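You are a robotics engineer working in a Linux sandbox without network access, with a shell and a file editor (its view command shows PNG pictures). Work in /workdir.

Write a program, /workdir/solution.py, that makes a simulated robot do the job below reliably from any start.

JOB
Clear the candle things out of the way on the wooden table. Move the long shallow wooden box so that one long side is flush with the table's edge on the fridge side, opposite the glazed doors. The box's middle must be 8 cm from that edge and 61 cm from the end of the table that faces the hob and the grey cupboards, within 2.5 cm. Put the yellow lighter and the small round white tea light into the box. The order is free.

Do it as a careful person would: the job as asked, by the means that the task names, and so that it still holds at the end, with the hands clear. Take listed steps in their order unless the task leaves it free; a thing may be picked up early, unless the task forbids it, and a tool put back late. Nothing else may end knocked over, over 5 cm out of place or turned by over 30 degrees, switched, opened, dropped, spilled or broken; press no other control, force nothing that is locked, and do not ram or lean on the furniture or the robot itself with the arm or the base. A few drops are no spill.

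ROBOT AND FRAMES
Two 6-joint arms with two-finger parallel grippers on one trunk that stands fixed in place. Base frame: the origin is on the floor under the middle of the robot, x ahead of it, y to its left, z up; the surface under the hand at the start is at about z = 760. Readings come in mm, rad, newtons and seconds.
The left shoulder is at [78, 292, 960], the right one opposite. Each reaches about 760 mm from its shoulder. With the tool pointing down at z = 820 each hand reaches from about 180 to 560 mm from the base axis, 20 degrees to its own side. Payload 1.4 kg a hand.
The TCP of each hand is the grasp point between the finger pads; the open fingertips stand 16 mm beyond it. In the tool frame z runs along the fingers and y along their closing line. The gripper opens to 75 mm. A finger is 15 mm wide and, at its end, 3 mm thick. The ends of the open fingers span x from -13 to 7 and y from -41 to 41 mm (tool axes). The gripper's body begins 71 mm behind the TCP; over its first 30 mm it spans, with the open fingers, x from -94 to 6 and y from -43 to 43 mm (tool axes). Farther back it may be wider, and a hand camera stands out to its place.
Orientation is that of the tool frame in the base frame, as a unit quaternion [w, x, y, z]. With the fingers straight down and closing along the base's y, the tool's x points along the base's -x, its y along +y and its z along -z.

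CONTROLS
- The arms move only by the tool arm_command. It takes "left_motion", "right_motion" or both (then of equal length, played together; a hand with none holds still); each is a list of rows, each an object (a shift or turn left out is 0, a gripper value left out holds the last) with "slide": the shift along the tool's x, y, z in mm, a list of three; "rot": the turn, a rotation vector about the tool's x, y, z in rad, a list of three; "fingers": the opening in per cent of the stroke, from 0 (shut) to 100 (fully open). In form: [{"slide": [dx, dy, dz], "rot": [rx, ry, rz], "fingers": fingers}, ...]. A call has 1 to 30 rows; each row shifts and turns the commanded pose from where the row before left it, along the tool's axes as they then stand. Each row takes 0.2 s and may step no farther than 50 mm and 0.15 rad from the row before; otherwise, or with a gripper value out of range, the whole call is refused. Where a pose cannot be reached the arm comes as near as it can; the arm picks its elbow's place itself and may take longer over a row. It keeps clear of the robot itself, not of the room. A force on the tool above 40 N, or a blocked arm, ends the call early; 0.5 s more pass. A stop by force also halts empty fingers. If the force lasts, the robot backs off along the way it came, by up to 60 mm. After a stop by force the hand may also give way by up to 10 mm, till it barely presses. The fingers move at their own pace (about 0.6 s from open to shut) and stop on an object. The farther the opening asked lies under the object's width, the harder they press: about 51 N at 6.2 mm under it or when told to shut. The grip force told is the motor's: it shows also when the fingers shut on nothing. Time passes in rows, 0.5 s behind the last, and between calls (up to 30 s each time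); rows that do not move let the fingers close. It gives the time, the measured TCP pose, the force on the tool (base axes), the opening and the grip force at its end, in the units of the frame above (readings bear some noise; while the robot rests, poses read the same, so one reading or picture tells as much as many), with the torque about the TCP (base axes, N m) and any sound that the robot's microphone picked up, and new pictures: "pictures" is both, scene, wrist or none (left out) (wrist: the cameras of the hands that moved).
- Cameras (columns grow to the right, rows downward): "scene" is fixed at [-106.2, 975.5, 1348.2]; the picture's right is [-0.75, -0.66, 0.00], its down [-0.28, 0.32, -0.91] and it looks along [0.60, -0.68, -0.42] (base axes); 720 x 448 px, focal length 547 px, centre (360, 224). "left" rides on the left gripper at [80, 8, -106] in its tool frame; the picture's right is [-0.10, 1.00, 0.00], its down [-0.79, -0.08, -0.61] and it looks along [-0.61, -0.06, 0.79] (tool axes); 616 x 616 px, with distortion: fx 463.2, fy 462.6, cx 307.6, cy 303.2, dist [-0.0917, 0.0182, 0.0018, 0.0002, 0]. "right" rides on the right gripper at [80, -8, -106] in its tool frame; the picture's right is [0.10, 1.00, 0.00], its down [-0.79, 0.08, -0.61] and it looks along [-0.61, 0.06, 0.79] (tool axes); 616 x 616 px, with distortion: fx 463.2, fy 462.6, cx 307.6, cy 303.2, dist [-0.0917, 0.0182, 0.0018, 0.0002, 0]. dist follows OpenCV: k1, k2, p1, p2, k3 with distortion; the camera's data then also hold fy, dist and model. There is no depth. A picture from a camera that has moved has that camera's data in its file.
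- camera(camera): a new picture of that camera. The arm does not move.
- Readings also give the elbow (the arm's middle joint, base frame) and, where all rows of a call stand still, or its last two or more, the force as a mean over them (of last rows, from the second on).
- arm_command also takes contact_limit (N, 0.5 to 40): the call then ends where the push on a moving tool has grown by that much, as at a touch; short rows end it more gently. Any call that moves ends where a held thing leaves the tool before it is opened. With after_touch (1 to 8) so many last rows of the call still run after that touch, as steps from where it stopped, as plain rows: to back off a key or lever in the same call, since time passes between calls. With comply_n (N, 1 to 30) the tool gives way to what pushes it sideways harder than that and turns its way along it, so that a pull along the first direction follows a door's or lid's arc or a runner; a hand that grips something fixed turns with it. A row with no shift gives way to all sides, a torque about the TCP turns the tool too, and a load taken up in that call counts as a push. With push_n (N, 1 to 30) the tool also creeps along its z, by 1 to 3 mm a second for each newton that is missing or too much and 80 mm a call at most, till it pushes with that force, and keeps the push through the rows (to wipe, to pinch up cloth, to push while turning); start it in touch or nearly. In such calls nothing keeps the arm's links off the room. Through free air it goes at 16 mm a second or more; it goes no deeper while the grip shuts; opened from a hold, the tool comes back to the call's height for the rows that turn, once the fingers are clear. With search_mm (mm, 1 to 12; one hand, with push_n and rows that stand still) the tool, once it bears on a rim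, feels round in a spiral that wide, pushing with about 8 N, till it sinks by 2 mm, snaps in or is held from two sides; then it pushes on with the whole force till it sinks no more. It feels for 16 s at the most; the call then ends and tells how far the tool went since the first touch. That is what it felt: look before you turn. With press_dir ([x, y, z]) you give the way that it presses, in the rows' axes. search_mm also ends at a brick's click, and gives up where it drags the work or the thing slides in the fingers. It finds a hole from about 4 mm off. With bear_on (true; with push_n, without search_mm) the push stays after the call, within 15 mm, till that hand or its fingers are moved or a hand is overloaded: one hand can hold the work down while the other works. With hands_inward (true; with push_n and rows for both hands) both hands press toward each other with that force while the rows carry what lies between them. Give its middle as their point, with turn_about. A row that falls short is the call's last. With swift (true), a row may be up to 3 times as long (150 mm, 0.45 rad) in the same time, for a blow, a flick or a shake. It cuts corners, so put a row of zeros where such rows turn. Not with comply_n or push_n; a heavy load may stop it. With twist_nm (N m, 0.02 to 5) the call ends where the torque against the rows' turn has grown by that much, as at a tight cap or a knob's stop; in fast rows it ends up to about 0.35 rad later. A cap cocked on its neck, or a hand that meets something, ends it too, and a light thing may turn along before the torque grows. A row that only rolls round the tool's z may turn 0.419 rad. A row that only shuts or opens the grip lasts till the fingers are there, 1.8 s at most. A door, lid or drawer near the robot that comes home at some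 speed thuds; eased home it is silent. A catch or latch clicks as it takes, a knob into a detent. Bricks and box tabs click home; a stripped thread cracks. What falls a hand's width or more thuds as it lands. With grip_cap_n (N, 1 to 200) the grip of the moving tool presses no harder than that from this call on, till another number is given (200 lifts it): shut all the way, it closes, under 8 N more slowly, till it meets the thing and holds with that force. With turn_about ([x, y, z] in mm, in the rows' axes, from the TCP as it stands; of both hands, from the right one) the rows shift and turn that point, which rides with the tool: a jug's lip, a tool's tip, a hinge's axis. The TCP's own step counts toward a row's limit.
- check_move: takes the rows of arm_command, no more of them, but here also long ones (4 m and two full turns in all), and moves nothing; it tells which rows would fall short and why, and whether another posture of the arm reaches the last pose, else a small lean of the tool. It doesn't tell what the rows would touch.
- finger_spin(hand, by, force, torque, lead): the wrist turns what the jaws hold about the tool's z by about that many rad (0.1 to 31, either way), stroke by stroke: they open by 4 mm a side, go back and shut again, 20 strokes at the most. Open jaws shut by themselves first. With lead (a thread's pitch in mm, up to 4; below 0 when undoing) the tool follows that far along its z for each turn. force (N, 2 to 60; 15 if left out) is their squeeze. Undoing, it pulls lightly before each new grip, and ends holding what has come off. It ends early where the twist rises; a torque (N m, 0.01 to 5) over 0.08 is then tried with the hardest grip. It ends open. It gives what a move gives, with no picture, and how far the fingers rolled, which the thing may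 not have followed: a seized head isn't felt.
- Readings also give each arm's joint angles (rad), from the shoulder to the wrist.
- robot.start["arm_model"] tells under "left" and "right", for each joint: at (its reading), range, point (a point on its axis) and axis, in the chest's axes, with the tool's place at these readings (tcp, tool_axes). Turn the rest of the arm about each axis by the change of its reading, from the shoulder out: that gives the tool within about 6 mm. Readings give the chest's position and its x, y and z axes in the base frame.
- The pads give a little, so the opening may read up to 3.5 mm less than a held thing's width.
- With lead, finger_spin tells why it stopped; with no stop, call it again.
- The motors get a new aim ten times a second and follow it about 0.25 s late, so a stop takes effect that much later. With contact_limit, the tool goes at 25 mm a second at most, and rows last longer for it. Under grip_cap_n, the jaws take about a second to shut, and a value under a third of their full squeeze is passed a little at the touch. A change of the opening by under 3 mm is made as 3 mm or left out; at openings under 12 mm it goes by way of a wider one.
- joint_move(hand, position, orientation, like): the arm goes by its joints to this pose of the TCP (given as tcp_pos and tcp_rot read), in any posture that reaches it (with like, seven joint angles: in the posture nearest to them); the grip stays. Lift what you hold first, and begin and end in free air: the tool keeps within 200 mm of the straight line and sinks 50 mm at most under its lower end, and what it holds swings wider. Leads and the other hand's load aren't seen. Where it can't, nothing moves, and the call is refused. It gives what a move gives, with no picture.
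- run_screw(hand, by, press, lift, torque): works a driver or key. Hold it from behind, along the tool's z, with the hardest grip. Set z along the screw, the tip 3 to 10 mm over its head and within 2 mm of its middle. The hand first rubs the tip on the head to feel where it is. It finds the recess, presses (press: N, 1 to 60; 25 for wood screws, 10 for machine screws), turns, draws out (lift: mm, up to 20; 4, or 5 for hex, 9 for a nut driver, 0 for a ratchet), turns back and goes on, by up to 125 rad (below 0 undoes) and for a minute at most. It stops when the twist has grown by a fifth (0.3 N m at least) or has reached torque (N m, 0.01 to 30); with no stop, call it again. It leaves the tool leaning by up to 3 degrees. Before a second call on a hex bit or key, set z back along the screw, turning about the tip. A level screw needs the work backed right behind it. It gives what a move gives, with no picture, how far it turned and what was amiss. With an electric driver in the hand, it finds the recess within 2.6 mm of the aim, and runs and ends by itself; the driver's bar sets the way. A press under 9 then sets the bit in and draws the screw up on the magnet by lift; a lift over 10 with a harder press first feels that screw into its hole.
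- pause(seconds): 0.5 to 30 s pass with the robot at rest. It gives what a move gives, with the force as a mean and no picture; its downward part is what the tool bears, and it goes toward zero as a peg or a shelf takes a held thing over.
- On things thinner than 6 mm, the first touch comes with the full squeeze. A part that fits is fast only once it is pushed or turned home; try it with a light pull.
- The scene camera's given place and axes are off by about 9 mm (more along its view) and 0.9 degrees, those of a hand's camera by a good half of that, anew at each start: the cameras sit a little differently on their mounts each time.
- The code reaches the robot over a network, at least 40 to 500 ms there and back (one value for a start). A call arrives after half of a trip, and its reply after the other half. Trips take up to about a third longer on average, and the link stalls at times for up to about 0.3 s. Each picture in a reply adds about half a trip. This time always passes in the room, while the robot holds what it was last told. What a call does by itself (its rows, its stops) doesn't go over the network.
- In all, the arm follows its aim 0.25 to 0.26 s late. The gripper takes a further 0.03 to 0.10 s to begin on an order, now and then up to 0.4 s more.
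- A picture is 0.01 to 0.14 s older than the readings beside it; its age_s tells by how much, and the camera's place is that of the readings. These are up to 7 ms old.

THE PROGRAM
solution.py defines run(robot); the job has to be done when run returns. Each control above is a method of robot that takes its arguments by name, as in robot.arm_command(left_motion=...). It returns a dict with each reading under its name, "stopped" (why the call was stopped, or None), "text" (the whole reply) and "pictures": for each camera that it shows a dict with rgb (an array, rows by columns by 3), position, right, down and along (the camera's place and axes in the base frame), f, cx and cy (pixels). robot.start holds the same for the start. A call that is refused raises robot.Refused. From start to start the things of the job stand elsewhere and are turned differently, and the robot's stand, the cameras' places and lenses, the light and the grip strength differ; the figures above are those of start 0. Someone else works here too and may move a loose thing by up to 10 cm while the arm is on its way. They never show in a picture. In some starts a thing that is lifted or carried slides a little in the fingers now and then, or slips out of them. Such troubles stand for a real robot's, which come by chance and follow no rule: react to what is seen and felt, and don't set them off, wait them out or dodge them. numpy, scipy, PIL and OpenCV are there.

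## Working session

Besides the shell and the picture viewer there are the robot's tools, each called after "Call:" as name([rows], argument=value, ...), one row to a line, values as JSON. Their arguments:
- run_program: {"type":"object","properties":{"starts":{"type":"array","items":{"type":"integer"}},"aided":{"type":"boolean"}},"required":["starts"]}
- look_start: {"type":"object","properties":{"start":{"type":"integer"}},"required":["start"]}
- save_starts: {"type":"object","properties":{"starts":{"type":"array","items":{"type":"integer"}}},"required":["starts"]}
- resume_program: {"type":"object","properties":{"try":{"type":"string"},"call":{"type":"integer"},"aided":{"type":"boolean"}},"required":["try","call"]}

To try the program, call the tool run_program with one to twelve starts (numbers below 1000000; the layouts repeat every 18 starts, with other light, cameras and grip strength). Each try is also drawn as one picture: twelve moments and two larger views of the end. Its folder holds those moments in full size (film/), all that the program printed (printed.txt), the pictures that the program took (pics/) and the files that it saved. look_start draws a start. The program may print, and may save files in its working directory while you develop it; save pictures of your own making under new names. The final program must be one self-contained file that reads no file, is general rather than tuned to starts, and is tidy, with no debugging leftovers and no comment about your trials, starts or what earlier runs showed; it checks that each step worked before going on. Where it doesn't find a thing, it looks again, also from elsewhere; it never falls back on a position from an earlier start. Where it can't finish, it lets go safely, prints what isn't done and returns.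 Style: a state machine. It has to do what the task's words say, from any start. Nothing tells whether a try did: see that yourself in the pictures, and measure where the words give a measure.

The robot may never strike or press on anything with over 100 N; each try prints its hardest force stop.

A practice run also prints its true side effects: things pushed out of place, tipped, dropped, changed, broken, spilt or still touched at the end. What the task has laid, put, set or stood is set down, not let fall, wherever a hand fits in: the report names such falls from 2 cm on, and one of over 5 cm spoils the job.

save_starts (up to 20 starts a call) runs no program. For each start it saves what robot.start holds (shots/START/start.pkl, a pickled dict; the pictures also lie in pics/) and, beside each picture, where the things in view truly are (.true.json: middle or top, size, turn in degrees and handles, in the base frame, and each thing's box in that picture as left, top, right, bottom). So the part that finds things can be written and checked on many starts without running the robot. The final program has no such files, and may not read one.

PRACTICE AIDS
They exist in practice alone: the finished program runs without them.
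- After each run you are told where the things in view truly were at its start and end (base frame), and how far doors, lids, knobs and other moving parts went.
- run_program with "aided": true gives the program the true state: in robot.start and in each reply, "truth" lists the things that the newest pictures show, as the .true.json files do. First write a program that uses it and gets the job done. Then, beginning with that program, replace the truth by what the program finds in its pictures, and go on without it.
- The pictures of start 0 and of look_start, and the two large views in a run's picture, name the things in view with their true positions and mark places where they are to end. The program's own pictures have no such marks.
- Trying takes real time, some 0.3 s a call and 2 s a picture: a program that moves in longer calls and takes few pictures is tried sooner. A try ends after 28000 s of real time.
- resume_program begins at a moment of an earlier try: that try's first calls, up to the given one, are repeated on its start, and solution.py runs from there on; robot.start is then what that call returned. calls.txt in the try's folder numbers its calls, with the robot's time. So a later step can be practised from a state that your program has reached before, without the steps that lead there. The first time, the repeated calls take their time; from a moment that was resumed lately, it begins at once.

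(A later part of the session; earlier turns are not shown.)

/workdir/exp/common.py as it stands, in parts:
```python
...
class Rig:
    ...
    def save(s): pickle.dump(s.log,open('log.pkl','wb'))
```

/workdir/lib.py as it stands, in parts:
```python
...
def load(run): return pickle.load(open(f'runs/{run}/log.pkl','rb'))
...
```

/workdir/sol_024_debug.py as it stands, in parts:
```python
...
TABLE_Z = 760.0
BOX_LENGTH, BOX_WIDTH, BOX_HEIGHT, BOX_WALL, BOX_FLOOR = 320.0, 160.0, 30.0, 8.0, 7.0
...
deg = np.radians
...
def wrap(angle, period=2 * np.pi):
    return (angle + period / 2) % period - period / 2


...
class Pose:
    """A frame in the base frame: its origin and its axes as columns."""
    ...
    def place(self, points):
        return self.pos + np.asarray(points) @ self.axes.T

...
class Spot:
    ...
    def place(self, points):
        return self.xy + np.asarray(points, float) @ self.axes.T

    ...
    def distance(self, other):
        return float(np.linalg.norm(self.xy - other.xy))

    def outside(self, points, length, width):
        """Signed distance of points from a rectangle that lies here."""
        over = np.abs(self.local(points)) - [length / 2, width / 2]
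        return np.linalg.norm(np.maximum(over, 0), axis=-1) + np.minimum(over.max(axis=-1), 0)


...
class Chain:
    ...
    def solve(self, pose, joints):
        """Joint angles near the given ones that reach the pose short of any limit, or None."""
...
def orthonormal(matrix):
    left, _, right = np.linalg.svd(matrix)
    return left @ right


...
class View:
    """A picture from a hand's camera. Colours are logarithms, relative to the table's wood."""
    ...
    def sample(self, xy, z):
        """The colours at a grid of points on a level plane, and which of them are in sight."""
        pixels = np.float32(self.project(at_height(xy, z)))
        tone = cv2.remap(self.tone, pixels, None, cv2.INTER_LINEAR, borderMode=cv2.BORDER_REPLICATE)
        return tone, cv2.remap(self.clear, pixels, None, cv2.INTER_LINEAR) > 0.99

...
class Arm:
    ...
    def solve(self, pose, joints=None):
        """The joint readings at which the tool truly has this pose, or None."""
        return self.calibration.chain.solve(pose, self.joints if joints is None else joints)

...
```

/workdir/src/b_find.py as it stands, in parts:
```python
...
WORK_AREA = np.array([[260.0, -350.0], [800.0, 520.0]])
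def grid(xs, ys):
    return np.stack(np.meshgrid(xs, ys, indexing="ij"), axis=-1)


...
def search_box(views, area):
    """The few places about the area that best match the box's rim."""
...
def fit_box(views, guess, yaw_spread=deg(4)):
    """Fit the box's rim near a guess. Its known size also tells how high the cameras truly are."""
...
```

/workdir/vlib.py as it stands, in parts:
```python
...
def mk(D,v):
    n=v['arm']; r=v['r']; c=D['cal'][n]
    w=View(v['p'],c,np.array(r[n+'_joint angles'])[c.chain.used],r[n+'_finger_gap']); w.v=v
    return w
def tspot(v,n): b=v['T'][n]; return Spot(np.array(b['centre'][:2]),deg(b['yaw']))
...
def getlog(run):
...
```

```bash
cd /workdir && cat src/a_base.py src/b_view.py; cat vlib.py; cat runs/024_start104/pics/054_left.json
```

```text
"""Set the wooden box along the table's edge and put the lighter and the tea light into it.

Lengths are in mm and angles in rad. The table's edge on the fridge side is the one next to
the robot; the end that faces the hob lies to the robot's left.
"""

import copy
import itertools
from collections import Counter
from dataclasses import dataclass
from enum import Enum, auto

import cv2
import numpy as np
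from scipy import ndimage, optimize
from scipy.spatial.transform import Rotation

# The job
FROM_EDGE, FROM_END = 80.0, 610.0
EDGE_ROUNDING = 7.0  # the wood is seen to end this far beyond the flat of the table

# The things
TABLE_Z = 760.0
BOX_LENGTH, BOX_WIDTH, BOX_HEIGHT, BOX_WALL, BOX_FLOOR = 320.0, 160.0, 30.0, 8.0, 7.0
BOX, TEA_LIGHT, LIGHTER = "box", "tea light", "lighter"
ITEM_SIZE = {TEA_LIGHT: (38.0, 38.0, 14.0), LIGHTER: (78.0, 22.0, 11.0)}
LIGHTER_BODY = 60.0  # the length of its yellow part
POT_HEIGHT, POT_BELLY_Z = 190.0, TABLE_Z + 55.0
MAT_HEIGHT = 4.0
STAND_FRONT, STAND_TOP = 165.0, 860.0  # the robot's own stand

# The arm, and the hand in its tool frame
ELBOW = 2  # its place among the joints
STROKE = 75.0
FINGER_ENDS = np.array([[5.0, 0.0, 16.0], [-7.0, 0.0, 16.0]])
SHUT_TIP = np.array([7.0, 0.0, 16.0])  # the point of the shut fingers that their camera sees uppermost
FINGER_OUTLINE = np.array([[7, 0, 16], [7, 3, 16], [-13, 0, 16], [-94, 0, -62], [7, 0, -60], [7, 30, -58]], float)
PINCH = np.array([-1.5, 0.0, 11.0])  # meets the middle of a flat thing that is picked up

UP = np.array([0.0, 0.0, 1.0])
deg = np.radians


# ---------------------------------------------------------------------------- geometry

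def rotation(vector):
    return cv2.Rodrigues(np.asarray(vector, float))[0]


def rotation_vector(matrix):
    skew = (matrix - matrix.T)[[2, 0, 1], [1, 2, 0]] / 2
    sine = np.linalg.norm(skew)
    return skew * np.arctan2(sine, (np.trace(matrix) - 1) / 2) / max(sine, 1e-12)


def heading(angle):
    return np.array([np.cos(angle), np.sin(angle)])


def unit(vectors):
    return vectors / np.linalg.norm(vectors, axis=-1, keepdims=True)


def wrap(angle, period=2 * np.pi):
    return (angle + period / 2) % period - period / 2


def at_height(xy, z):
    xy = np.asarray(xy, float)
    return np.concatenate([xy, np.full(xy.shape[:-1] + (1,), float(z))], axis=-1)


@dataclass
class Pose:
    """A frame in the base frame: its origin and its axes as columns."""
    pos: np.ndarray
    axes: np.ndarray

    @staticmethod
    def downward(pos, yaw, tilt):
        """A tool that points down, leaning by tilt so that its fingers reach along yaw."""
        axes = rotation([0, 0, yaw]) @ rotation([0, -tilt, 0]) @ np.diag([-1.0, 1.0, -1.0])
        return Pose(np.array(pos, float), axes)

    def place(self, points):
        return self.pos + np.asarray(points) @ self.axes.T

    def local(self, points):
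        return (np.asarray(points) - self.pos) @ self.axes

    def shifted(self, shift):
        return Pose(self.pos + shift, self.axes)

    def backed(self, distance):
        return self.shifted(-distance * self.axes[:, 2])

    def offset_to(self, other):
        return other.pos - self.pos, rotation_vector(other.axes @ self.axes.T)

    def moved(self, shift, turn):
        return Pose(self.pos + shift, rotation(turn) @ self.axes)

    def turned(self, turn):
        return self.moved(0.0, turn)

    def line_to(self, other, stride, turn_stride):
        """Evenly spaced poses up to and including the other one."""
        shift, turn = self.offset_to(other)
        count = max(1, int(np.ceil(max(np.linalg.norm(shift) / stride, np.linalg.norm(turn) / turn_stride))))
        return [self.moved(shift * k / count, turn * k / count) for k in range(1, count + 1)]


@dataclass
class Spot:
    """Where something lies on the table: its middle and the direction of its length."""
    xy: np.ndarray
    yaw: float = 0.0

    @property
    def axes(self):
        return np.array([heading(self.yaw), heading(self.yaw + np.pi / 2)]).T

    def place(self, points):
        return self.xy + np.asarray(points, float) @ self.axes.T

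    def local(self, points):
        return (np.asarray(points, float) - self.xy) @ self.axes

    def distance(self, other):
        return float(np.linalg.norm(self.xy - other.xy))

    def outside(self, points, length, width):
        """Signed distance of points from a rectangle that lies here."""
        over = np.abs(self.local(points)) - [length / 2, width / 2]
        return np.linalg.norm(np.maximum(over, 0), axis=-1) + np.minimum(over.max(axis=-1), 0)


def hand_spheres(gap):
    """Spheres (x, y, z, radius) in the tool frame that fill the fingers, wrist and camera."""
    finger = [(-1, 2, 12, 5), (-4, 3, 0, 8), (-1, 7, -20, 9), (-22, 5, -20, 8), (-5, 12, -40, 13),
              (-42, 8, -40, 12), (-8, 16, -58, 16), (-45, 16, -60, 16), (-84, 8, -62, 11)]
    spheres = [(x, side * (gap / 2 + y), z, r) for x, y, z, r in finger for side in (-1, 1)]
    spheres += [(x, y, -85, 17) for x in (-10, -44, -78) for y in (-28, 0, 28)]
    spheres += [(-44, 0, -125, 36), (-44, 0, -180, 40), (-100, 0, -167, 36), (30, 0, -125, 12), (90, 0, -120, 22)]
    return np.array(spheres, float)


class Chain:
    """The kinematics of one arm."""

    def __init__(self, model, chest):
        self.used = [k for k, axis in enumerate(model["axis"]) if np.linalg.norm(axis) > 0.5]
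        self.rest = np.array(model["at"])[self.used]
        self.limits = np.array(model["range"])[self.used]
        self.points = chest.place(np.array(model["point"])[self.used])
        self.axes = np.array(model["axis"])[self.used] @ chest.axes.T
        self.axes /= np.linalg.norm(self.axes, axis=1, keepdims=True)
        self.tool = Pose(chest.place(model["tcp"]), chest.axes @ orthonormal(np.array(model["tool_axes"]).T))

    def forward(self, joints):
        """The tool's pose, and a point on each joint's axis with that axis."""
        turn, shift, points, axes = np.eye(3), np.zeros(3), [], []
        for point, axis, angle in zip(self.points, self.axes, joints - self.rest):
            points.append(turn @ point + shift)
            axes.append(turn @ axis)
            turn = turn @ rotation(axis * angle)
            shift = points[-1] - turn @ point
        return Pose(turn @ self.tool.pos + shift, turn @ self.tool.axes), np.array(points), np.array(axes)

    def with_offsets(self, offsets, anchor):
        """This arm with its joints off their readings, but its TCP as read at the anchor's angles."""
        twin = copy.copy(self)
        twin.rest = self.rest - offsets
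        shift = self.forward(anchor)[0].pos - twin.forward(anchor)[0].pos
        twin.points, twin.tool = self.points + shift, self.tool.shifted(shift)
        return twin

    def solve(self, pose, joints):
        """Joint angles near the given ones that reach the pose short of any limit, or None."""
        lever = 200.0
        low, high = self.limits[:, 0] + 0.02, self.limits[:, 1] - 0.02
        low[ELBOW] += 0.25  # a nearly straight elbow sags and sticks
        for _ in range(30):
            tool, points, axes = self.forward(joints)
            shift, turn = tool.offset_to(pose)
            miss = np.r_[shift, lever * turn]
            if np.linalg.norm(miss) < 0.2:
                return joints
            jacobian = np.c_[np.cross(axes, tool.pos - points), lever * axes].T
            step = np.linalg.solve(jacobian.T @ jacobian + 50 * np.eye(6), jacobian.T @ miss)
            after = np.clip(joints + step * min(1.0, 0.5 / np.abs(step).max()), low, high)
            if np.abs(after - joints).max() < 1e-4:
                break
            joints = after
        return None


def orthonormal(matrix):
    left, _, right = np.linalg.svd(matrix)
    return left @ right


def quaternion_axes(quaternion):
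    return Rotation.from_quat(np.roll(quaternion, -1)).as_matrix()


# ---------------------------------------------------------------------------- pictures

class View:
    """A picture from a hand's camera. Colours are logarithms, relative to the table's wood."""

    def __init__(self, picture, calibration, joints, gap):
        self.calibration, self.joints, self.gap = calibration, joints, gap
        self.logs = np.log(cv2.GaussianBlur(np.float32(picture["rgb"]), (0, 0), 0.8) + 6)
        self.focal = np.array([picture["f"], picture.get("fy", picture["f"])], float)
        self.centre = np.array([picture["cx"], picture["cy"]], float)
        self.distortion = np.array(picture.get("dist", np.zeros(5)), float)
        axes = orthonormal(np.array([picture["right"], picture["down"], picture["along"]], float).T)
        reading = calibration.nominal.forward(joints)[0]
        self.mount = Pose(reading.local(picture["position"]), reading.axes.T @ axes)
        self.update()

    def update(self):
        """Take over the present calibration."""
        self.tone = self.logs - self.calibration.wood
        self.tool = self.calibration.chain.forward(self.joints)[0]
        mount = self.mount.moved(self.calibration.camera_shift, self.calibration.camera_turn)
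        self.camera = Pose(self.tool.place(mount.pos), self.tool.axes @ mount.axes)
        self.clear = np.ones(self.logs.shape[:2], np.float32)
        self.clear[int(0.76 * len(self.clear)):] = 0  # the gripper's body
        for side in (-1, 1):
            outline = (FINGER_OUTLINE + [0, self.gap / 2, 0]) * [1, side, 1]
            cv2.fillConvexPoly(self.clear, cv2.convexHull(np.int32(self.project(self.tool.place(outline)))), 0)
        self.clear = cv2.erode(self.clear, np.ones((13, 13)))

    def project(self, points):
        local = self.camera.local(points)
        depth = np.maximum(local[..., 2], 1.0)
        x, y = np.clip(local[..., 0] / depth, -1.5, 1.5), np.clip(local[..., 1] / depth, -1.5, 1.5)
        k1, k2, p1, p2, k3 = self.distortion
        r2 = x * x + y * y
        gain = 1 + r2 * (k1 + r2 * (k2 + r2 * k3)) + 2 * (p1 * y + p2 * x)
        return np.stack([x * gain + p2 * r2, y * gain + p1 * r2], axis=-1) * self.focal + self.centre

    def rays(self, pixels):
        """Unit directions through the pixels, in the base frame."""
        flat = ((np.asarray(pixels, float) - self.centre) / self.focal).reshape(-1, 1, 2)
        rays = at_height(cv2.undistortPoints(flat, np.eye(3), self.distortion)[:, 0], 1.0) @ self.camera.axes.T
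        return rays / np.linalg.norm(rays, axis=1, keepdims=True)

    def sample(self, xy, z):
        """The colours at a grid of points on a level plane, and which of them are in sight."""
        pixels = np.float32(self.project(at_height(xy, z)))
        tone = cv2.remap(self.tone, pixels, None, cv2.INTER_LINEAR, borderMode=cv2.BORDER_REPLICATE)
        return tone, cv2.remap(self.clear, pixels, None, cv2.INTER_LINEAR) > 0.99

    def segments(self):
        """Straight edges: the normals of their planes of sight, their middle rays and lengths in pixels."""
        grey = np.uint8(np.clip(190 + 90 * self.tone[..., 1:].mean(axis=2), 0, 255))
        found = cv2.createLineSegmentDetector(cv2.LSD_REFINE_STD, 0.7).detect(grey)[0]
        ends = np.empty((0, 2, 2)) if found is None else found.reshape(-1, 2, 2)
        lengths = np.linalg.norm(ends[:, 1] - ends[:, 0], axis=1)
        column, row = np.clip(np.int32(ends.mean(axis=1)), 0, len(grey) - 1).T
        keep = (lengths > 25) & (self.clear[row, column] > 0)
        if not keep.any():
            return np.empty((0, 3)), np.empty((0, 3)), np.empty(0)
        first, last = self.rays(ends[keep, 0]), self.rays(ends[keep, 1])
        return unit(np.cross(first, last)), unit(first + last), lengths[keep]


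def skewness(normals, middles, turns):
    """For each turn of a camera, the angle by which each edge misses the nearer of the table's directions."""
    directions = Rotation.from_rotvec(np.reshape(turns, (-1, 3))).as_matrix()[:, :2]
    foreshortening = np.sqrt(np.maximum(1 - (directions @ middles.T) ** 2, 0.02))
    misses = (directions @ normals.T) / foreshortening
    return np.where(np.abs(misses[:, 0]) < np.abs(misses[:, 1]), misses[:, 0], misses[:, 1])


class Calibration:
    """How one hand and its camera truly stand against their readings.

    The wrist's joints are off by some degrees; the table's edges, and other lines along them, show
    by how much. The camera sits some millimetres off its place; its view of the fingertips shows that.
    """

    def __init__(self, chain):
        self.nominal = self.chain = chain
        self.camera_shift, self.camera_turn = np.zeros(3), np.zeros(3)
        self.wood = np.zeros(3, np.float32)

    def fit(self, views):
        """Calibrate from pictures of the table that were taken with shut fingers."""
        for step in (self._fit_wood, self._fit_wrist, self._fit_camera):
            step(views)
            for view in views:
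                view.update()

    def _fit_wood(self, views):
        self.wood = np.median(np.concatenate([view.logs[view.clear > 0][::7] for view in views]), axis=0)

    def _fit_camera(self, views):
        """Shift the camera so that the shut fingers' tip lies where the pictures show it."""
        view = views[0]
        tip = view.tool.place(SHUT_TIP)
        left, top = np.int32(view.project(tip)) - [90, 60]
        brightest = np.max([each.tone[top:top + 140, left:left + 180].max(axis=2) for each in views], axis=0)
        lowest_row = ndimage.uniform_filter1d(brightest[-1], 21)
        dark = ndimage.binary_opening(brightest < (lowest_row.min() + np.median(brightest[:30])) / 2, iterations=2)
        parts, _ = ndimage.label(dark)
        rows, columns = np.nonzero(parts == parts[-4, np.argmin(lowest_row)])
        if rows.min() > 0:
            seen = np.array([left + columns[rows < rows.min() + 6].mean(), top + rows.min() - 1])
            sight = np.linalg.norm(tip - view.camera.pos) * view.rays(seen)[0]
            self.camera_shift = (tip - view.camera.pos - sight) @ view.tool.axes

    def _fit_wrist(self, views):
        """Find the wrist's offsets that set the edges in the pictures square."""
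        edges = [view.segments() for view in views]
        trials = deg(np.array(list(itertools.product(np.arange(-9.0, 9.1), repeat=3))))
        votes = 0.0
        for view, (normals, middles, lengths) in zip(views, edges):
            misses = skewness(normals, middles, trials @ self.chain.forward(view.joints)[2][3:])
            votes = votes + np.exp(-(misses / deg(1.5)) ** 2) @ lengths

        def misfit(values, width):
            offsets, camera_turn, wobbles = np.r_[0, 0, 0, values[:3]], values[3:6], values[6:].reshape(-1, 3)
            parts = [values[:3] / deg(4), camera_turn / deg(0.4), wobbles.ravel() / deg(0.2)]
            for view, wobble, (normals, middles, lengths) in zip(views, wobbles, edges):
                tool = self.nominal.forward(view.joints + offsets)[0].turned(wobble)
                turn = rotation_vector(tool.axes @ rotation(camera_turn) @ view.mount.axes @ view.camera.axes.T)
                parts.append(edge_misfit(skewness(normals, middles, turn)[0], lengths, width))
            return np.concatenate(parts)

        values = np.r_[trials[np.argmax(votes)], np.zeros(3 + 3 * len(views))]
        for width in (4.0, 2.0, 1.0):
            values = optimize.least_squares(misfit, values, args=(width,), x_scale=0.01, max_nfev=12).x
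        ahead = Pose.downward([330.0, self.nominal.points[0][1], 900.0], 0.0, 0.0)
        self.chain = self.nominal.with_offsets(np.r_[0, 0, 0, values[:3]], self.nominal.solve(ahead, self.nominal.rest))
        self.camera_turn = values[3:6]


def edge_misfit(misses, lengths, width):
    """Residuals that level off for edges which are plainly not along the table."""
    spread = width * np.hypot(0.4 / lengths, deg(0.12))
    return 2 * misses / np.hypot(misses, 2 * spread) * np.sqrt(lengths / 100)
from lib import *; from mont import mont
import glob,time,sys,os
for _f in('a_base','b_view','b_find'):
    if os.path.exists(f'src/{_f}.py'): exec(open(f'src/{_f}.py').read())
np.set_printoptions(precision=1,suppress=True,linewidth=200)
FILES=sorted(glob.glob('data/0*.pkl'))
def getrun(f,cache=True):
    D=pickle.load(open(f,'rb')); s=D['start']
    chest=Pose(np.array(s["chest position"],float),np.array(s["chest axes"],float).T)
    D['cal']={n:Calibration(Chain(s['arm_model'][n],chest)) for n in('left','right')}
    cf=f[:-4]+'.cal'
    if cache and os.path.exists(cf):
        C=pickle.load(open(cf,'rb'))
        for n,c in D['cal'].items():
            off,c.camera_shift,c.camera_turn,c.wood=C[n]
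            c.chain=c.nominal.with_offsets(off,c.nominal.solve(Pose.downward([330.0,c.nominal.points[0][1],900.0],0.0,0.0),c.nominal.rest))
    return D
def mk(D,v):
    n=v['arm']; r=v['r']; c=D['cal'][n]
    w=View(v['p'],c,np.array(r[n+'_joint angles'])[c.chain.used],r[n+'_finger_gap']); w.v=v
    return w
def tspot(v,n): b=v['T'][n]; return Spot(np.array(b['centre'][:2]),deg(b['yaw']))
def survey(D,n): return [v for v in D['V'] if v['arm']==n and v['tag']=='survey' and v['k']<=16]
def over(w,z,x0,x1,y0,y1,res,ch=None,gain=110):
    xy=np.stack(np.meshgrid(np.arange(x1,x0,-res),np.arange(y1,y0,-res),indexing='ij'),-1)
    t,ok=w.sample(xy,z)
    if ch is not None: t=np.repeat((t@np.array(ch,np.float32))[...,None],3,-1)
    im=np.uint8(np.clip(170+gain*t[...,::-1],0,255)); im[~ok]=(60,0,60); return np.ascontiguousarray(im)
def getlog(run):
    L=load(run); T={}; V=[]; s=L[0]
    for k,r in enumerate(L):
        for t in r.get('truth',[]): T[t['name']]=t
        for n,p in r.get('pictures',{}).items():
            if n!='scene': V.append(dict(k=k,tag=r['tag'],arm=n,p=p,r=r,T=dict(T),seen=[t['name'] for t in r.get('truth',[])]))
    chest=Pose(np.array(s["chest position"],float),np.array(s["chest axes"],float).T)
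    D=dict(start=s,V=V,L=L,cal={n:Calibration(Chain(s['arm_model'][n],chest)) for n in('left','right')})
    if 'drop-leaf table' in T: D['ty']=T['drop-leaf table']['top'][1]
    C=pickle.load(open(f'runs/{run}/cal.pkl','rb'))
    for n,c in D['cal'].items():
        off,c.camera_shift,c.camera_turn,c.wood=C[n]
        c.chain=c.nominal.with_offsets(off,c.nominal.solve(Pose.downward([330.0,c.nominal.points[0][1],900.0],0.0,0.0),c.nominal.rest))
    return D
{"position": [136.3, 99.2, 1114.0], "right": [0.1388, 0.99, -0.025], "down": [0.643, -0.0708, 0.7626], "along": [0.7532, -0.1219, -0.6464], "f": 463.2, "cx": 307.6, "cy": 303.2, "fy": 462.6, "dist": [-0.0917, 0.0182, 0.0018, 0.0002, 0], "model": "radial", "age_s": 0.053}
```

```bash
cd /workdir && cat > t_104.py <<'E'
from vlib import *
import json
from PIL import Image
D=getlog('025_start104')
def pic(run,name,gap,D=D):
    arm=name.split('_')[1]
    p=json.load(open(f'runs/{run}/pics/{name}.json')); p['rgb']=np.array(Image.open(f'runs/{run}/pics/{name}.png').convert('RGB'))
    ref=mk(D,[v for v in D['V'] if v['arm']==arm][2])
    axes=orthonormal(np.array([p['right'],p['down'],p['along']],float).T)
    A=axes@ref.mount.axes.T; tool=Pose(np.array(p['position'])-A@ref.mount.pos,A)
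    c=D['cal'][arm]; j=c.nominal.solve(tool,ref.joints)
    return View(p,c,j,gap)
if __name__=='__main__':
    R='024_start104'
    f=lambda s:np.r_[s.xy,np.degrees(s.yaw)]
    for names in (['054','057'],['087','090'],['122','124'],['157','159'],['168','171'],['201','204'],['237','240']):
        vs=[]
        for n in names:
            vs.append(pic(R,n+'_left',0))
            print(n)
            for s in search_box(vs,WORK_AREA):
                fit=fit_box(vs,s); print('   ',f(s),f(fit.spot),fit.seen,fit.matched,fit.agrees,fit.complete,2*fit.matched.sum()-fit.seen.sum())
E
python3 t_104.py
python3 - <<'E'
from PIL import Image
names=['054_left','057_left','087_left','090_left','237_left','240_left']
W=520
im=Image.new('RGB',(W*3,W*2))
for i,n in enumerate(names):
    im.paste(Image.open(f'/workdir/runs/024_start104/pics/{n}.png').resize((W,W)),((i//2)*W,(i%2)*W))
im.save('/workdir/x.png')
E
```

```text
054
    [405.  157.5   0. ] [406.7 158.3  -0.2] [1 1 0 0 1 1 1 1 0 1 1 1] [1 1 0 0 1 1 1 1 0 0 1 1] True True 7
    [172.5  42.5  90. ] [174.8  42.5  90.1] [1 1 1 1 0 0 0 0 0 0 0 0] [1 1 1 1 0 0 0 0 0 0 0 0] True False 4
    [321.3 389.5  93. ] [328.9 390.3  90.6] [1 1 0 0 0 0 0 1 0 0 1 1] [0 0 0 0 0 0 0 1 0 0 1 1] False False 1
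    [483.3 387.9  87. ] [480.  389.9  89.4] [1 1 0 0 0 0 1 1 0 0 1 1] [1 1 0 0 0 0 0 0 0 0 1 1] False False 2
057
    [402.5 310.    0. ] [411.9 311.6  -0.1] [1 1 1 2 1 0 0 0 2 2 0 1] [1 1 1 2 1 0 0 0 1 1 0 1] True False 7
    [482.5 390.   90. ] [492.7 392.1  90.7] [2 2 0 0 0 0 1 1 0 0 2 2] [1 1 0 0 0 0 0 0 0 0 2 2] False False 2
    [185.8 302.2  84. ] [180.5 302.5  86.7] [1 1 0 0 0 0 0 0 0 0 0 0] [1 1 0 0 0 0 0 0 0 0 0 0] True False 2
    [ 974.1 -241.3  126. ] [ 976.6 -244.2  125.7] [0 0 0 0 1 1 1 1 0 1 1 0] [0 0 0 0 1 0 0 1 0 1 0 0] False False 0
087
    [402.5 157.5   0. ] [406.7 159.2  -0.3] [1 1 0 0 1 1 1 1 0 1 1 1] [1 1 0 0 1 1 1 1 0 0 1 1] True True 7
    [175.  45.  90.] [174.9  45.   90. ] [1 1 1 1 0 0 0 0 0 0 0 0] [1 1 1 1 0 0 0 0 0 0 0 0] True False 4
    [321.3 389.5  93. ] [329.1 390.8  90.7] [1 1 0 0 0 0 0 1 0 0 1 1] [0 0 0 0 0 0 0 1 0 0 1 1] False False 1
    [338.2 390.5  87. ] [332.7 391.3  89.2] [1 1 0 0 0 0 0 1 0 0 1 1] [0 0 0 0 0 0 0 1 0 0 1 1] False False 1
090
    [402.5 310.    0. ] [412.  312.1  -0.1] [1 1 1 2 1 0 0 0 2 2 0 1] [1 1 1 2 1 0 0 0 1 1 0 1] True False 7
    [482.5 392.5  90. ] [492.1 392.3  90.7] [2 2 1 0 0 0 1 1 0 0 2 2] [1 1 0 0 0 0 0 0 0 0 2 2] False False 1
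    [186.1 304.7  84. ] [180.8 305.   86.7] [1 1 0 0 0 0 0 0 0 0 0 0] [1 1 0 0 0 0 0 0 0 0 0 0] True False 2
    [398.6 326.  171. ] [409.1 328.  171.8] [1 0 0 0 1 1 1 2 0 0 2 2] [1 0 0 0 1 1 0 2 0 0 1 1] True False 4
122
    [405.  157.5   0. ] [406.9 158.6  -0.2] [1 1 0 0 1 1 1 1 0 1 1 1] [1 1 0 0 1 1 1 1 0 0 1 1] True True 7
    [175.   47.5  90. ] [175.1  47.5  89.8] [1 1 1 1 0 0 0 0 0 0 0 0] [1 1 1 1 0 0 0 0 0 0 0 0] True False 4
    [323.8 389.6  93. ] [329.4 390.4  90.6] [1 1 0 0 0 0 0 1 0 0 1 1] [0 0 0 0 0 0 0 1 0 0 1 1] False False 1
    [399.7 320.2   6. ] [412.9 313.8  -0.1] [1 1 1 1 1 0 0 0 1 1 0 1] [1 1 1 1 1 0 0 0 1 1 0 1] True False 8
124
    [402.5 310.    0. ] [412.2 312.   -0.1] [1 1 1 2 1 0 0 0 2 2 0 1] [1 1 1 2 1 0 0 0 1 1 0 1] True False 7
    [482.5 392.5  90. ] [491.9 392.3  90.7] [2 2 0 0 0 0 1 1 0 0 2 2] [1 1 0 0 0 0 0 0 0 0 2 2] False False 2
    [185.  294.7  84. ] [179.1 295.   87.6] [1 1 0 0 0 0 0 0 0 0 0 0] [1 1 0 0 0 0 0 0 0 0 0 0] True False 2
    [398.6 326.  171. ] [408.7 327.5 172. ] [1 0 0 0 1 1 1 2 0 0 2 2] [1 0 0 0 1 1 0 2 0 0 1 1] True False 4
157
    [405.  157.5   0. ] [407.4 158.7  -0.2] [1 1 0 0 1 1 1 1 0 1 1 1] [1 1 0 0 1 1 1 1 0 0 1 1] True True 7
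    [175.   42.5  90. ] [175.1  42.5  89.9] [1 1 1 1 0 0 0 0 0 0 0 0] [1 1 1 1 0 0 0 0 0 0 0 0] True False 4
    [323.8 389.6  93. ] [329.2 390.4  90.6] [1 1 0 0 0 0 0 1 0 0 1 1] [0 0 0 0 0 0 0 1 0 0 1 1] False False 1
    [396.1 317.8 174. ] [407.9 312.9 179.6] [1 0 0 0 1 1 1 1 0 1 1 1] [1 0 0 0 1 1 1 1 0 1 1 1] True False 8
159
    [402.5 310.    0. ] [411.9 311.8  -0.1] [1 1 1 2 1 0 0 0 2 2 0 1] [1 1 1 2 1 0 0 0 1 1 0 1] True False 7
    [482.5 392.5  90. ] [491.9 392.1  90.6] [2 2 1 0 0 0 1 1 0 0 2 2] [1 1 0 0 0 0 0 0 0 0 2 2] False False 1
    [185.  294.7  84. ] [179.1 295.   87.5] [1 1 0 0 0 0 0 0 0 0 0 0] [1 1 0 0 0 0 0 0 0 0 0 0] True False 2
    [ 957.5 -202.9  132. ] [ 958.2 -202.3  131.6] [0 0 0 0 1 1 1 1 0 1 0 0] [0 0 0 0 1 1 1 0 0 0 0 0] False False 1
168
    [402.5 157.5   0. ] [406.6 158.8  -0.2] [1 1 0 0 1 1 1 1 0 1 1 1] [1 1 0 0 1 1 1 1 0 0 1 1] True True 7
    [175.  45.  90.] [175.1  45.   90. ] [1 1 1 1 0 0 0 0 1 0 0 0] [1 1 1 1 0 0 0 0 0 0 0 0] True False 3
    [321.3 389.5  93. ] [329.2 390.6  90.7] [1 1 0 0 0 0 0 1 0 0 1 1] [0 0 0 0 0 0 0 1 0 0 1 1] False False 1
    [338.2 390.5  87. ] [332.8 391.   89.2] [1 1 0 0 0 0 0 1 0 0 1 1] [0 0 0 0 0 0 0 1 0 0 1 1] False False 1
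171
    [402.5 310.    0. ] [412.2 312.1  -0.1] [1 1 1 2 1 0 0 0 2 2 0 1] [1 1 1 2 1 0 0 0 1 1 0 1] True False 7
    [482.5 392.5  90. ] [492.2 392.4  90.6] [2 2 1 0 0 0 1 1 0 0 2 2] [1 1 0 0 0 0 0 0 0 0 2 2] False False 1
    [185.  294.7  84. ] [179.5 295.   87.3] [1 1 0 0 0 0 0 0 0 0 0 0] [1 1 0 0 0 0 0 0 0 0 0 0] True False 2
    [ 957.6 -199.4  132. ] [ 957.4 -199.6  131.9] [0 0 0 0 1 1 1 1 0 1 0 0] [0 0 0 0 1 1 0 0 0 0 0 0] False False -1
201
    [405.  157.5   0. ] [407.3 158.9  -0.2] [1 1 0 0 1 1 1 1 0 1 1 1] [1 1 0 0 1 1 1 1 0 0 1 1] True True 7
    [175.  45.  90.] [175.6  45.   90. ] [1 1 1 1 0 0 0 0 0 0 0 0] [1 1 1 1 0 0 0 0 0 0 0 0] True False 4
    [323.8 389.6  93. ] [329.6 390.7  90.6] [1 1 0 0 0 0 0 1 0 0 1 1] [0 0 0 0 0 0 0 1 0 0 1 1] False False 1
    [ 699.  -405.5  144. ] [ 700.3 -403.9  144.1] [0 1 1 1 0 0 0 0 1 0 0 0] [0 1 1 1 0 0 0 0 1 0 0 0] True False 4
204
    [402.5 310.    0. ] [412.4 312.2  -0.1] [1 1 1 2 1 0 0 0 2 2 0 1] [1 1 1 2 1 0 0 0 1 1 0 1] True False 7
    [482.5 392.5  90. ] [492.  392.3  90.6] [2 2 1 0 0 0 1 1 0 0 2 2] [1 1 0 0 0 0 0 0 0 0 2 2] False False 1
    [185.8 302.2  84. ] [180.7 302.5  86.9] [1 1 0 0 0 0 0 0 0 0 0 0] [1 1 0 0 0 0 0 0 0 0 0 0] True False 2
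    [398.6 326.  171. ] [408.8 327.1 172.2] [1 0 0 0 1 1 1 2 0 0 2 2] [1 0 0 0 1 1 0 2 0 0 1 1] True False 4
237
    [402.5 157.5   0. ] [407.5 159.   -0.2] [1 1 0 0 1 1 1 1 0 1 1 1] [1 1 0 0 1 1 1 1 0 0 1 1] True True 7
    [175.   42.5  90. ] [175.2  42.5  89.9] [1 1 1 1 0 0 0 0 0 0 0 0] [1 1 1 1 0 0 0 0 0 0 0 0] True False 4
    [321.3 389.5  93. ] [329.  390.5  90.7] [1 1 0 0 0 0 0 1 0 0 1 1] [0 0 0 0 0 0 0 1 0 0 1 1] False False 1
    [338.2 390.5  87. ] [332.6 391.   89.2] [1 1 0 0 0 0 0 1 0 0 1 1] [0 0 0 0 0 0 0 1 0 0 1 1] False False 1
240
    [402.5 310.    0. ] [412.  312.   -0.1] [1 1 1 2 1 0 0 0 2 2 0 1] [1 1 1 2 1 0 0 0 1 1 0 1] True False 7
    [482.5 392.5  90. ] [492.4 392.4  90.7] [2 2 1 0 0 0 1 1 0 0 2 2] [1 1 0 0 0 0 0 0 0 0 2 2] False False 1
    [186.1 304.7  84. ] [180.6 305.   86.8] [1 1 0 0 0 0 0 0 0 0 0 0] [1 1 0 0 0 0 0 0 0 0 0 0] True False 2
    [398.6 326.  171. ] [410.6 326.  172.9] [1 0 0 0 1 1 1 2 0 1 2 2] [1 0 0 0 1 1 0 2 0 0 1 1] False False 3
```

View /workdir/x.png

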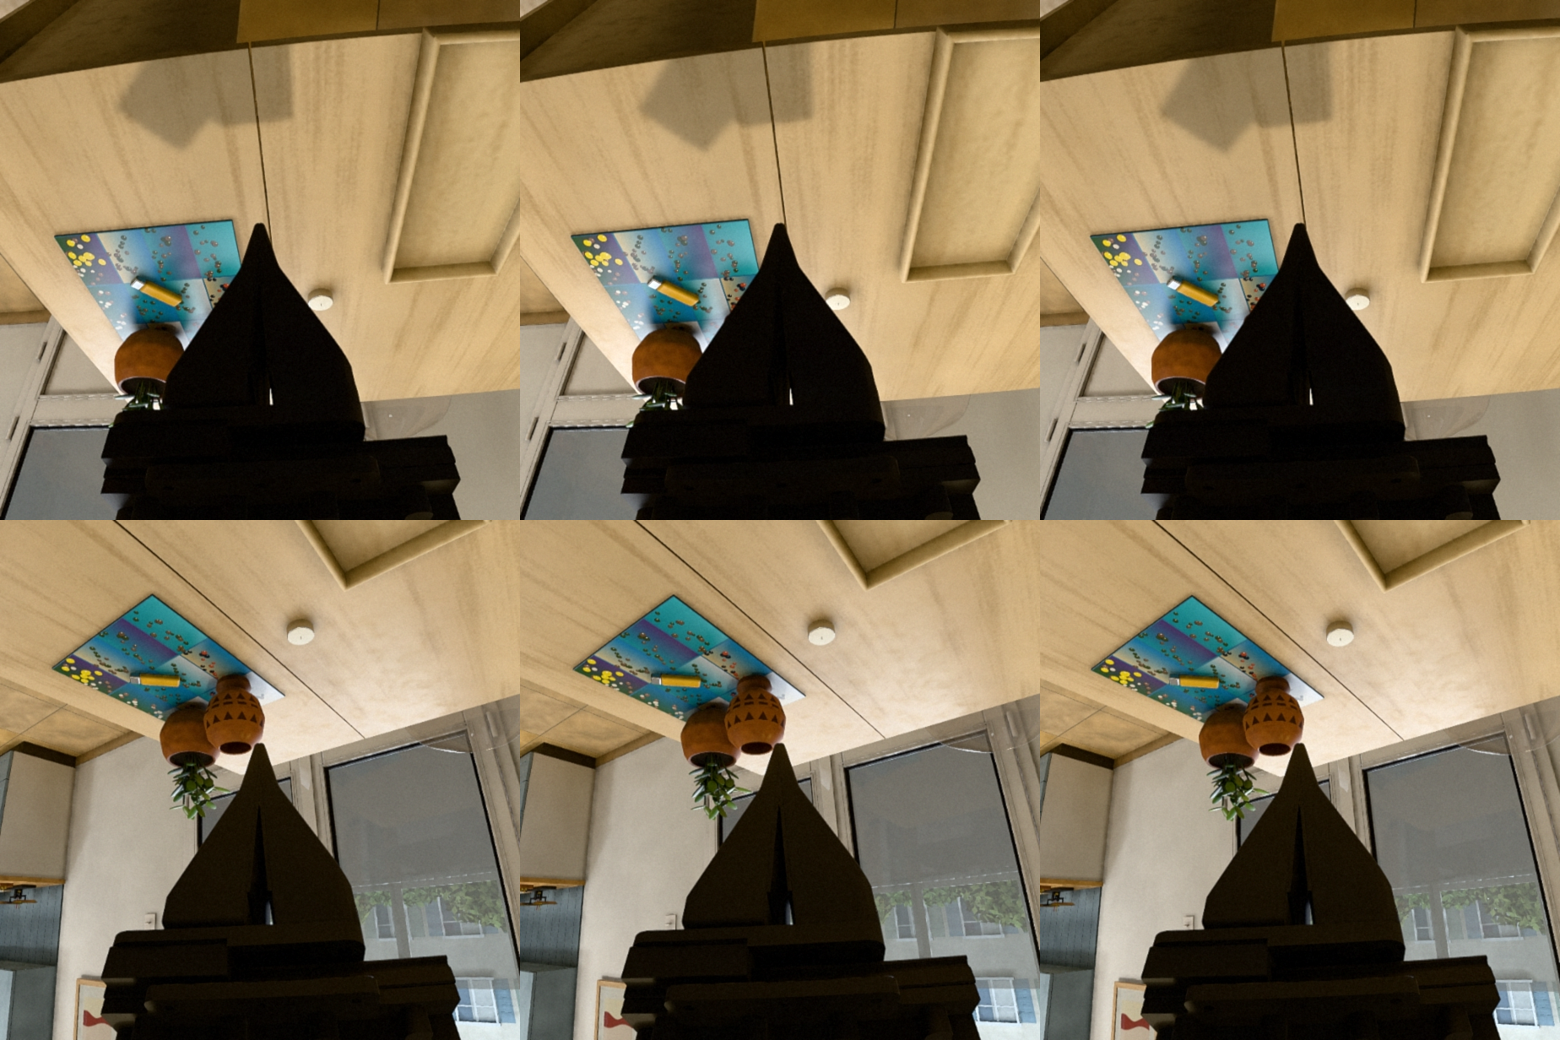

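```bash
cd /workdir && ls -d runs/*/log.pkl | wc -l && ls -d runs/*/cal.pkl | sed 's/runs\///; s/_start.*//' | sort | uniq -c | tr '\n' ' '; du -sh runs; cat lib.py; free -g | head -2
cat > t_col.py <<'E'
from vlib import *
from multiprocessing import Pool
def one(run):
    try: D=getlog(run)
    except Exception as e: return []
    out=[]
    for v in D['V']:
        if 'seed box' not in v['seen'] or v['k']==0: continue
        w=mk(D,v); t=tspot(v,'seed box'); fit=fit_box([w],t)
        s=fit.spot if fit.spot.distance(t)<20 else t
        xy=s.place(grid(np.arange(-220.,221,4),np.arange(-140.,141,4)))
        tone,seen=w.sample(xy,TABLE_Z+BOX_HEIGHT)
        low=xy+(xy-w.camera.pos[:2])*BOX_HEIGHT/(w.camera.pos[2]-TABLE_Z-BOX_HEIGHT)
        a,b=s.outside(xy,BOX_LENGTH,BOX_WIDTH),s.outside(low,BOX_LENGTH,BOX_WIDTH)
        inn=seen&(np.maximum(a,b)<-14); ou=seen&(np.minimum(a,b)>8)&(np.minimum(a,b)<45)&(low[...,0]>262)
        if inn.sum()>50 and ou.sum()>50:
            out.append((run,v['k'],v['tag'],v['arm'],np.median(tone[inn],0),np.median(tone[ou],0),inn.sum(),ou.sum()))
    return out
if __name__=='__main__':
    runs=sorted(os.path.basename(os.path.dirname(f)) for f in glob.glob('runs/*/cal.pkl'))
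    runs=[r for r in runs if r>='015']
    with Pool(2) as p: R=sum(p.map(one,runs),[])
    pickle.dump(R,open('col.pkl','wb')); print(len(runs),len(R))
    np.set_printoptions(precision=3)
    for tag in sorted({r[2] for r in R}):
        d=np.array([r[4]-r[5] for r in R if r[2]==tag])
        print(tag,len(d)); 
        for nm,x in (('r-g',d[:,0]-d[:,1]),('b-g',d[:,2]-d[:,1]),('g',d[:,1])): print('   ',nm,np.percentile(x,[0,1,5,50,95,99,100]))
E
time python3 t_col.py
```

```text
108
      2 012       4 014       8 015       9 016       6 018      12 019      12 020       8 021       8 022       6 023       1 025 6.4G	runs
import numpy as np, json, pickle, cv2
from scipy.spatial.transform import Rotation as Rot
from scipy.optimize import least_squares
def camRt(p):
    R=np.array([p['right'],p['down'],p['along']],float).T
    U,_,V=np.linalg.svd(R)
    return U@V,np.array(p['position'],float)
def proj(p,X,R=None,t=None):
    if R is None: R,t=camRt(p)
    c=(np.asarray(X,float)-t)@R
    x,y=c[...,0]/c[...,2],c[...,1]/c[...,2]
    if 'dist' in p:
        k1,k2,p1,p2,k3=p['dist']; r2=x*x+y*y
        g=1+k1*r2+k2*r2*r2+k3*r2**3
        x,y=x*g+2*p1*x*y+p2*(r2+2*x*x),y*g+p1*(r2+2*y*y)+2*p2*x*y
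    return np.stack([p['f']*x+p['cx'],p.get('fy',p['f'])*y+p['cy']],-1)
def corners(t):
    c=np.array(t['centre']);s=np.array(t['size'])/2
    a=np.radians(t['yaw'])
    R=Rot.from_euler('z',a).as_matrix()
    if t['name']=='tea light':
        th=np.linspace(0,2*np.pi,48,endpoint=False)
        return np.array([c+[19*np.cos(q),19*np.sin(q),z] for q in th for z in(-7,7)])
    return np.array([c+R@(s*[i,j,k]) for i in(-1,1) for j in(-1,1) for k in(-1,1)])
def rectify(p,z=760,x0=150,x1=1150,y0=-450,y1=750,res=2.,R=None,t=None,grid=True):
    xs=np.arange(x1,x0,-res); ys=np.arange(y1,y0,-res)
    X=np.stack(list(np.meshgrid(xs,ys,indexing='ij'))+[np.full((len(xs),len(ys)),float(z))],-1)
    if R is None: R,t=camRt(p)
    uv=proj(p,X,R,t).astype(np.float32)
    c=(X-t)@R; bad=(c[...,2]<1)|(np.hypot(c[...,0],c[...,1])>1.2*c[...,2]); uv[bad]=-10
    im=cv2.remap(np.ascontiguousarray(p['rgb'][...,::-1]),uv[...,0],uv[...,1],cv2.INTER_LINEAR)
    if grid:
        for x in range(int(np.ceil(x0/100))*100,int(x1),100):
            r=int((x1-x)/res); im[r,::4]=(0,255,0); cv2.putText(im,str(x),(0,r),0,.35,(0,255,0))
        for y in range(int(np.ceil(y0/100))*100,int(y1),100):
            c=int((y1-y)/res); im[::4,c]=(0,255,0); cv2.putText(im,str(y),(c,10),0,.35,(0,255,0))
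    return im
def load(run): return pickle.load(open(f'runs/{run}/log.pkl','rb'))
def start(s): return pickle.load(open(f'shots/{s}/start.pkl','rb'))
               total        used        free      shared  buff/cache   available
Mem:               3           0           3           0           0           3
70 1646
grasp_box 253
    r-g [-0.088 -0.078 -0.051 -0.011  0.044  0.239  0.547]
    b-g [-0.544 -0.33  -0.127 -0.032  0.133  0.16   0.207]
    g [-0.338 -0.324 -0.253  0.02   0.509  0.604  0.714]
look 583
    r-g [-0.053 -0.022 -0.012  0.004  0.031  0.053  0.088]
    b-g [-0.205 -0.183 -0.154 -0.099 -0.037  0.015  0.09 ]
    g [-0.256 -0.158 -0.118 -0.034  0.038  0.086  0.231]
pick 131
    r-g [-0.027 -0.023 -0.014  0.027  0.237  0.314  0.94 ]
    b-g [-0.358 -0.328 -0.278 -0.126 -0.014  0.046  0.139]
    g [-0.456 -0.377 -0.228  0.032  0.321  0.46   0.491]
survey 548
    r-g [-0.07  -0.06  -0.046 -0.014  0.03   0.045  0.059]
    b-g [-0.191 -0.161 -0.132 -0.008  0.059  0.072  0.094]
    g [-0.323 -0.297 -0.189  0.014  0.173  0.232  0.314]
watch_box 131
    r-g [-0.058 -0.038 -0.02   0.01   0.079  0.195  0.236]
    b-g [-0.901 -0.263 -0.208 -0.12  -0.019 -0.     0.014]
    g [-1.029 -0.312 -0.258 -0.052  0.044  0.08   0.225]
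real	0m24.698s
user	0m43.590s
sys	0m3.530s
```

```bash
cd /workdir && cat > t_cand.py <<'E'
from vlib import *
from multiprocessing import Pool
import itertools as it
def groups(D):
    G=[]
    for v in D['V']:
        if v['k']==0 or v['tag'] not in('survey','look','watch_box','grasp_box'): continue
        if v['r'][v['arm']+'_finger_gap']>3: continue
        if 'seed box' not in v['T']: continue
        G.append(v)
    return G
def one(run):
    D=getlog(run); G=groups(D); out=[]
    sets=[[v] for v in G]+[[a,b] for a,b in zip(G,G[1:]) if a['arm']==b['arm'] and a['tag']==b['tag'] and b['k']-a['k']<5]
    for S in sets:
        ws=[mk(D,v) for v in S]
        sv=[v for v in S if 'seed box' in v['seen']] or S
        t=tspot(sv[-1],'seed box')
        for rank,s in enumerate(search_box(ws,WORK_AREA)):
            fit=fit_box(ws,s)
            per=[fit_box([w],fit.spot,deg(.3)).matched.sum() for w in ws] if fit.agrees and len(ws)>1 else None
            out.append(dict(run=run,ks=[v['k'] for v in S],tag=S[0]['tag'],arm=S[0]['arm'],rank=rank,spot=(fit.spot.xy,fit.spot.yaw),err=fit.spot.distance(t),dyaw=abs(np.degrees(wrap(fit.spot.yaw-t.yaw,np.pi))),seen=fit.seen,matched=fit.matched,per=per,complete=fit.complete))
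    return out
if __name__=='__main__':
    runs=sorted(os.path.basename(os.path.dirname(f)) for f in glob.glob('runs/*/cal.pkl'))
    runs=[r for r in runs if r>='016']
    with Pool(2) as p: R=sum(p.map(one,runs,1),[])
    pickle.dump(R,open('cand.pkl','wb')); print(len(runs),len(R))
E
export OMP_NUM_THREADS=1; time python3 t_cand.py
```

```text
Still running in the background as job /tmp/bash_jobs.1000/e38850077ff7 (pid 7768).
```

```bash
cd /workdir && cat /tmp/bash_jobs.1000/e38850077ff7/stdout /tmp/bash_jobs.1000/e38850077ff7/stderr; cat > t_cand2.py <<'E'
import pickle,numpy as np
from collections import Counter,defaultdict
np.set_printoptions(precision=0,suppress=True,linewidth=200)
R=pickle.load(open('cand.pkl','rb'))
for r in R:
    r['true']=r['err']<25 and r['dyaw']<6; r['walls']=np.add.reduceat(r['matched']>0,[0,4,8,10]); r['agree']=r['matched'].sum()>=max(1,.7*r['seen'].sum())
print('false complete:')
for r in R:
    if r['complete'] and not r['true']: print(r['run'],r['ks'],r['tag'],r['rank'],r['spot'][0],round(np.degrees(r['spot'][1])),'err',round(r['err']),r['seen'],r['matched'],r['per'])
for n in (1,2):
  print('views',n)
  print(' false by walls', sorted(Counter((int(r['walls'].sum()),int((r['walls']>0).sum())) for r in R if len(r['ks'])==n and r['agree'] and not r['true'] and r['walls'].sum()>=6).items()))
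  print(' true by walls', sorted(Counter((int(r['walls'].sum()),int((r['walls']>0).sum())) for r in R if len(r['ks'])==n and r['agree'] and r['true'] and r['rank']==0 and r['walls'].sum()>=6).items()))
E
python3 t_cand2.py
```

```text
62 7208

real	11m20.496s
user	21m18.658s
sys	0m8.754s
false complete:
016_start25 [2] survey 0 [397. -40.] 0 err 371 [1 1 0 0 1 1 1 1 0 0 1 1] [1 1 0 0 1 1 1 1 0 0 1 1] None
016_start30 [6] survey 3 [404. 142.] 180 err 155 [0 1 1 1 1 1 1 0 1 1 0 0] [0 1 1 1 1 1 1 0 1 1 0 0] None
019_start44 [16, 18] survey 3 [447. 198.] 7 err 14 [2 0 1 0 1 2 1 2 1 2 2 2] [2 0 1 0 1 2 0 2 1 2 2 0] [np.int64(5), np.int64(8)]
019_start48 [16] survey 1 [402. 163.] 178 err 134 [1 1 1 1 1 1 0 0 1 1 0 1] [1 1 1 1 1 1 0 0 1 1 0 0] None
019_start48 [12, 14] survey 1 [395. 317.] 168 err 22 [1 1 1 1 1 1 1 1 0 0 1 2] [1 0 0 1 1 1 1 1 0 0 1 2] [np.int64(4), np.int64(2)]
019_start50 [14, 16] survey 3 [391. 274.] 170 err 14 [2 1 1 1 1 1 1 1 1 1 2 2] [2 0 1 1 1 1 0 1 1 1 1 2] [np.int64(3), np.int64(8)]
019_start51 [7] survey 2 [ 892. -122.] 34 err 442 [1 1 1 1 0 1 1 1 1 1 1 1] [1 1 1 1 0 1 1 1 0 0 0 1] None
020_start3054 [7] survey 1 [408. 140.] 0 err 157 [1 1 1 0 1 1 1 1 0 0 1 1] [1 1 1 0 1 1 1 1 0 0 1 1] None
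021_start4055 [16] survey 3 [404.  81.] 180 err 176 [0 0 1 1 1 1 1 1 1 1 0 0] [0 0 1 1 1 1 1 1 1 1 0 0] None
021_start51 [7] survey 2 [ 893. -123.] 34 err 443 [1 1 1 1 0 1 1 1 1 1 1 1] [1 1 1 1 0 1 1 1 0 0 0 1] None
021_start51 [18] survey 0 [398. 118.] 0 err 125 [1 1 0 0 1 1 1 1 0 0 1 1] [1 1 0 0 1 1 1 1 0 0 1 1] None
022_start62 [14] survey 1 [500. -49.] 90 err 240 [1 1 1 1 1 1 1 1 1 1 1 1] [0 1 1 0 0 1 1 1 1 1 1 1] None
022_start64 [5, 7] survey 3 [408. 141.] 1 err 209 [1 1 2 1 1 1 1 1 1 1 1 1] [1 1 2 1 1 1 1 0 0 0 1 1] [np.int64(3), np.int64(7)]
023_start66 [40] grasp_box 1 [404. 150.] 0 err 146 [1 1 1 0 0 1 1 1 0 0 1 1] [1 1 1 0 0 1 1 1 0 0 1 1] None
023_start66 [70] grasp_box 0 [404. 151.] 0 err 144 [1 1 1 0 0 1 1 1 0 0 1 1] [1 1 1 0 0 1 1 1 0 0 1 1] None
views 1
 false by walls [((6, 2), 4), ((6, 3), 31), ((7, 3), 18), ((7, 4), 2), ((8, 3), 13), ((9, 3), 1), ((9, 4), 1)]
 true by walls [((6, 2), 9), ((6, 3), 36), ((7, 3), 72), ((7, 4), 1), ((8, 2), 3), ((8, 3), 61), ((8, 4), 33), ((9, 3), 31), ((9, 4), 67), ((10, 3), 23), ((10, 4), 93), ((11, 4), 128), ((12, 4), 246)]
views 2
 false by walls [((6, 2), 2), ((6, 3), 11), ((7, 3), 2), ((8, 3), 1), ((8, 4), 1), ((9, 3), 1), ((10, 4), 1)]
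 true by walls [((6, 2), 20), ((6, 3), 5), ((7, 3), 42), ((7, 4), 1), ((8, 3), 24), ((8, 4), 3), ((9, 3), 4), ((9, 4), 37), ((10, 3), 41), ((10, 4), 28), ((11, 4), 77), ((12, 4), 296)]
```

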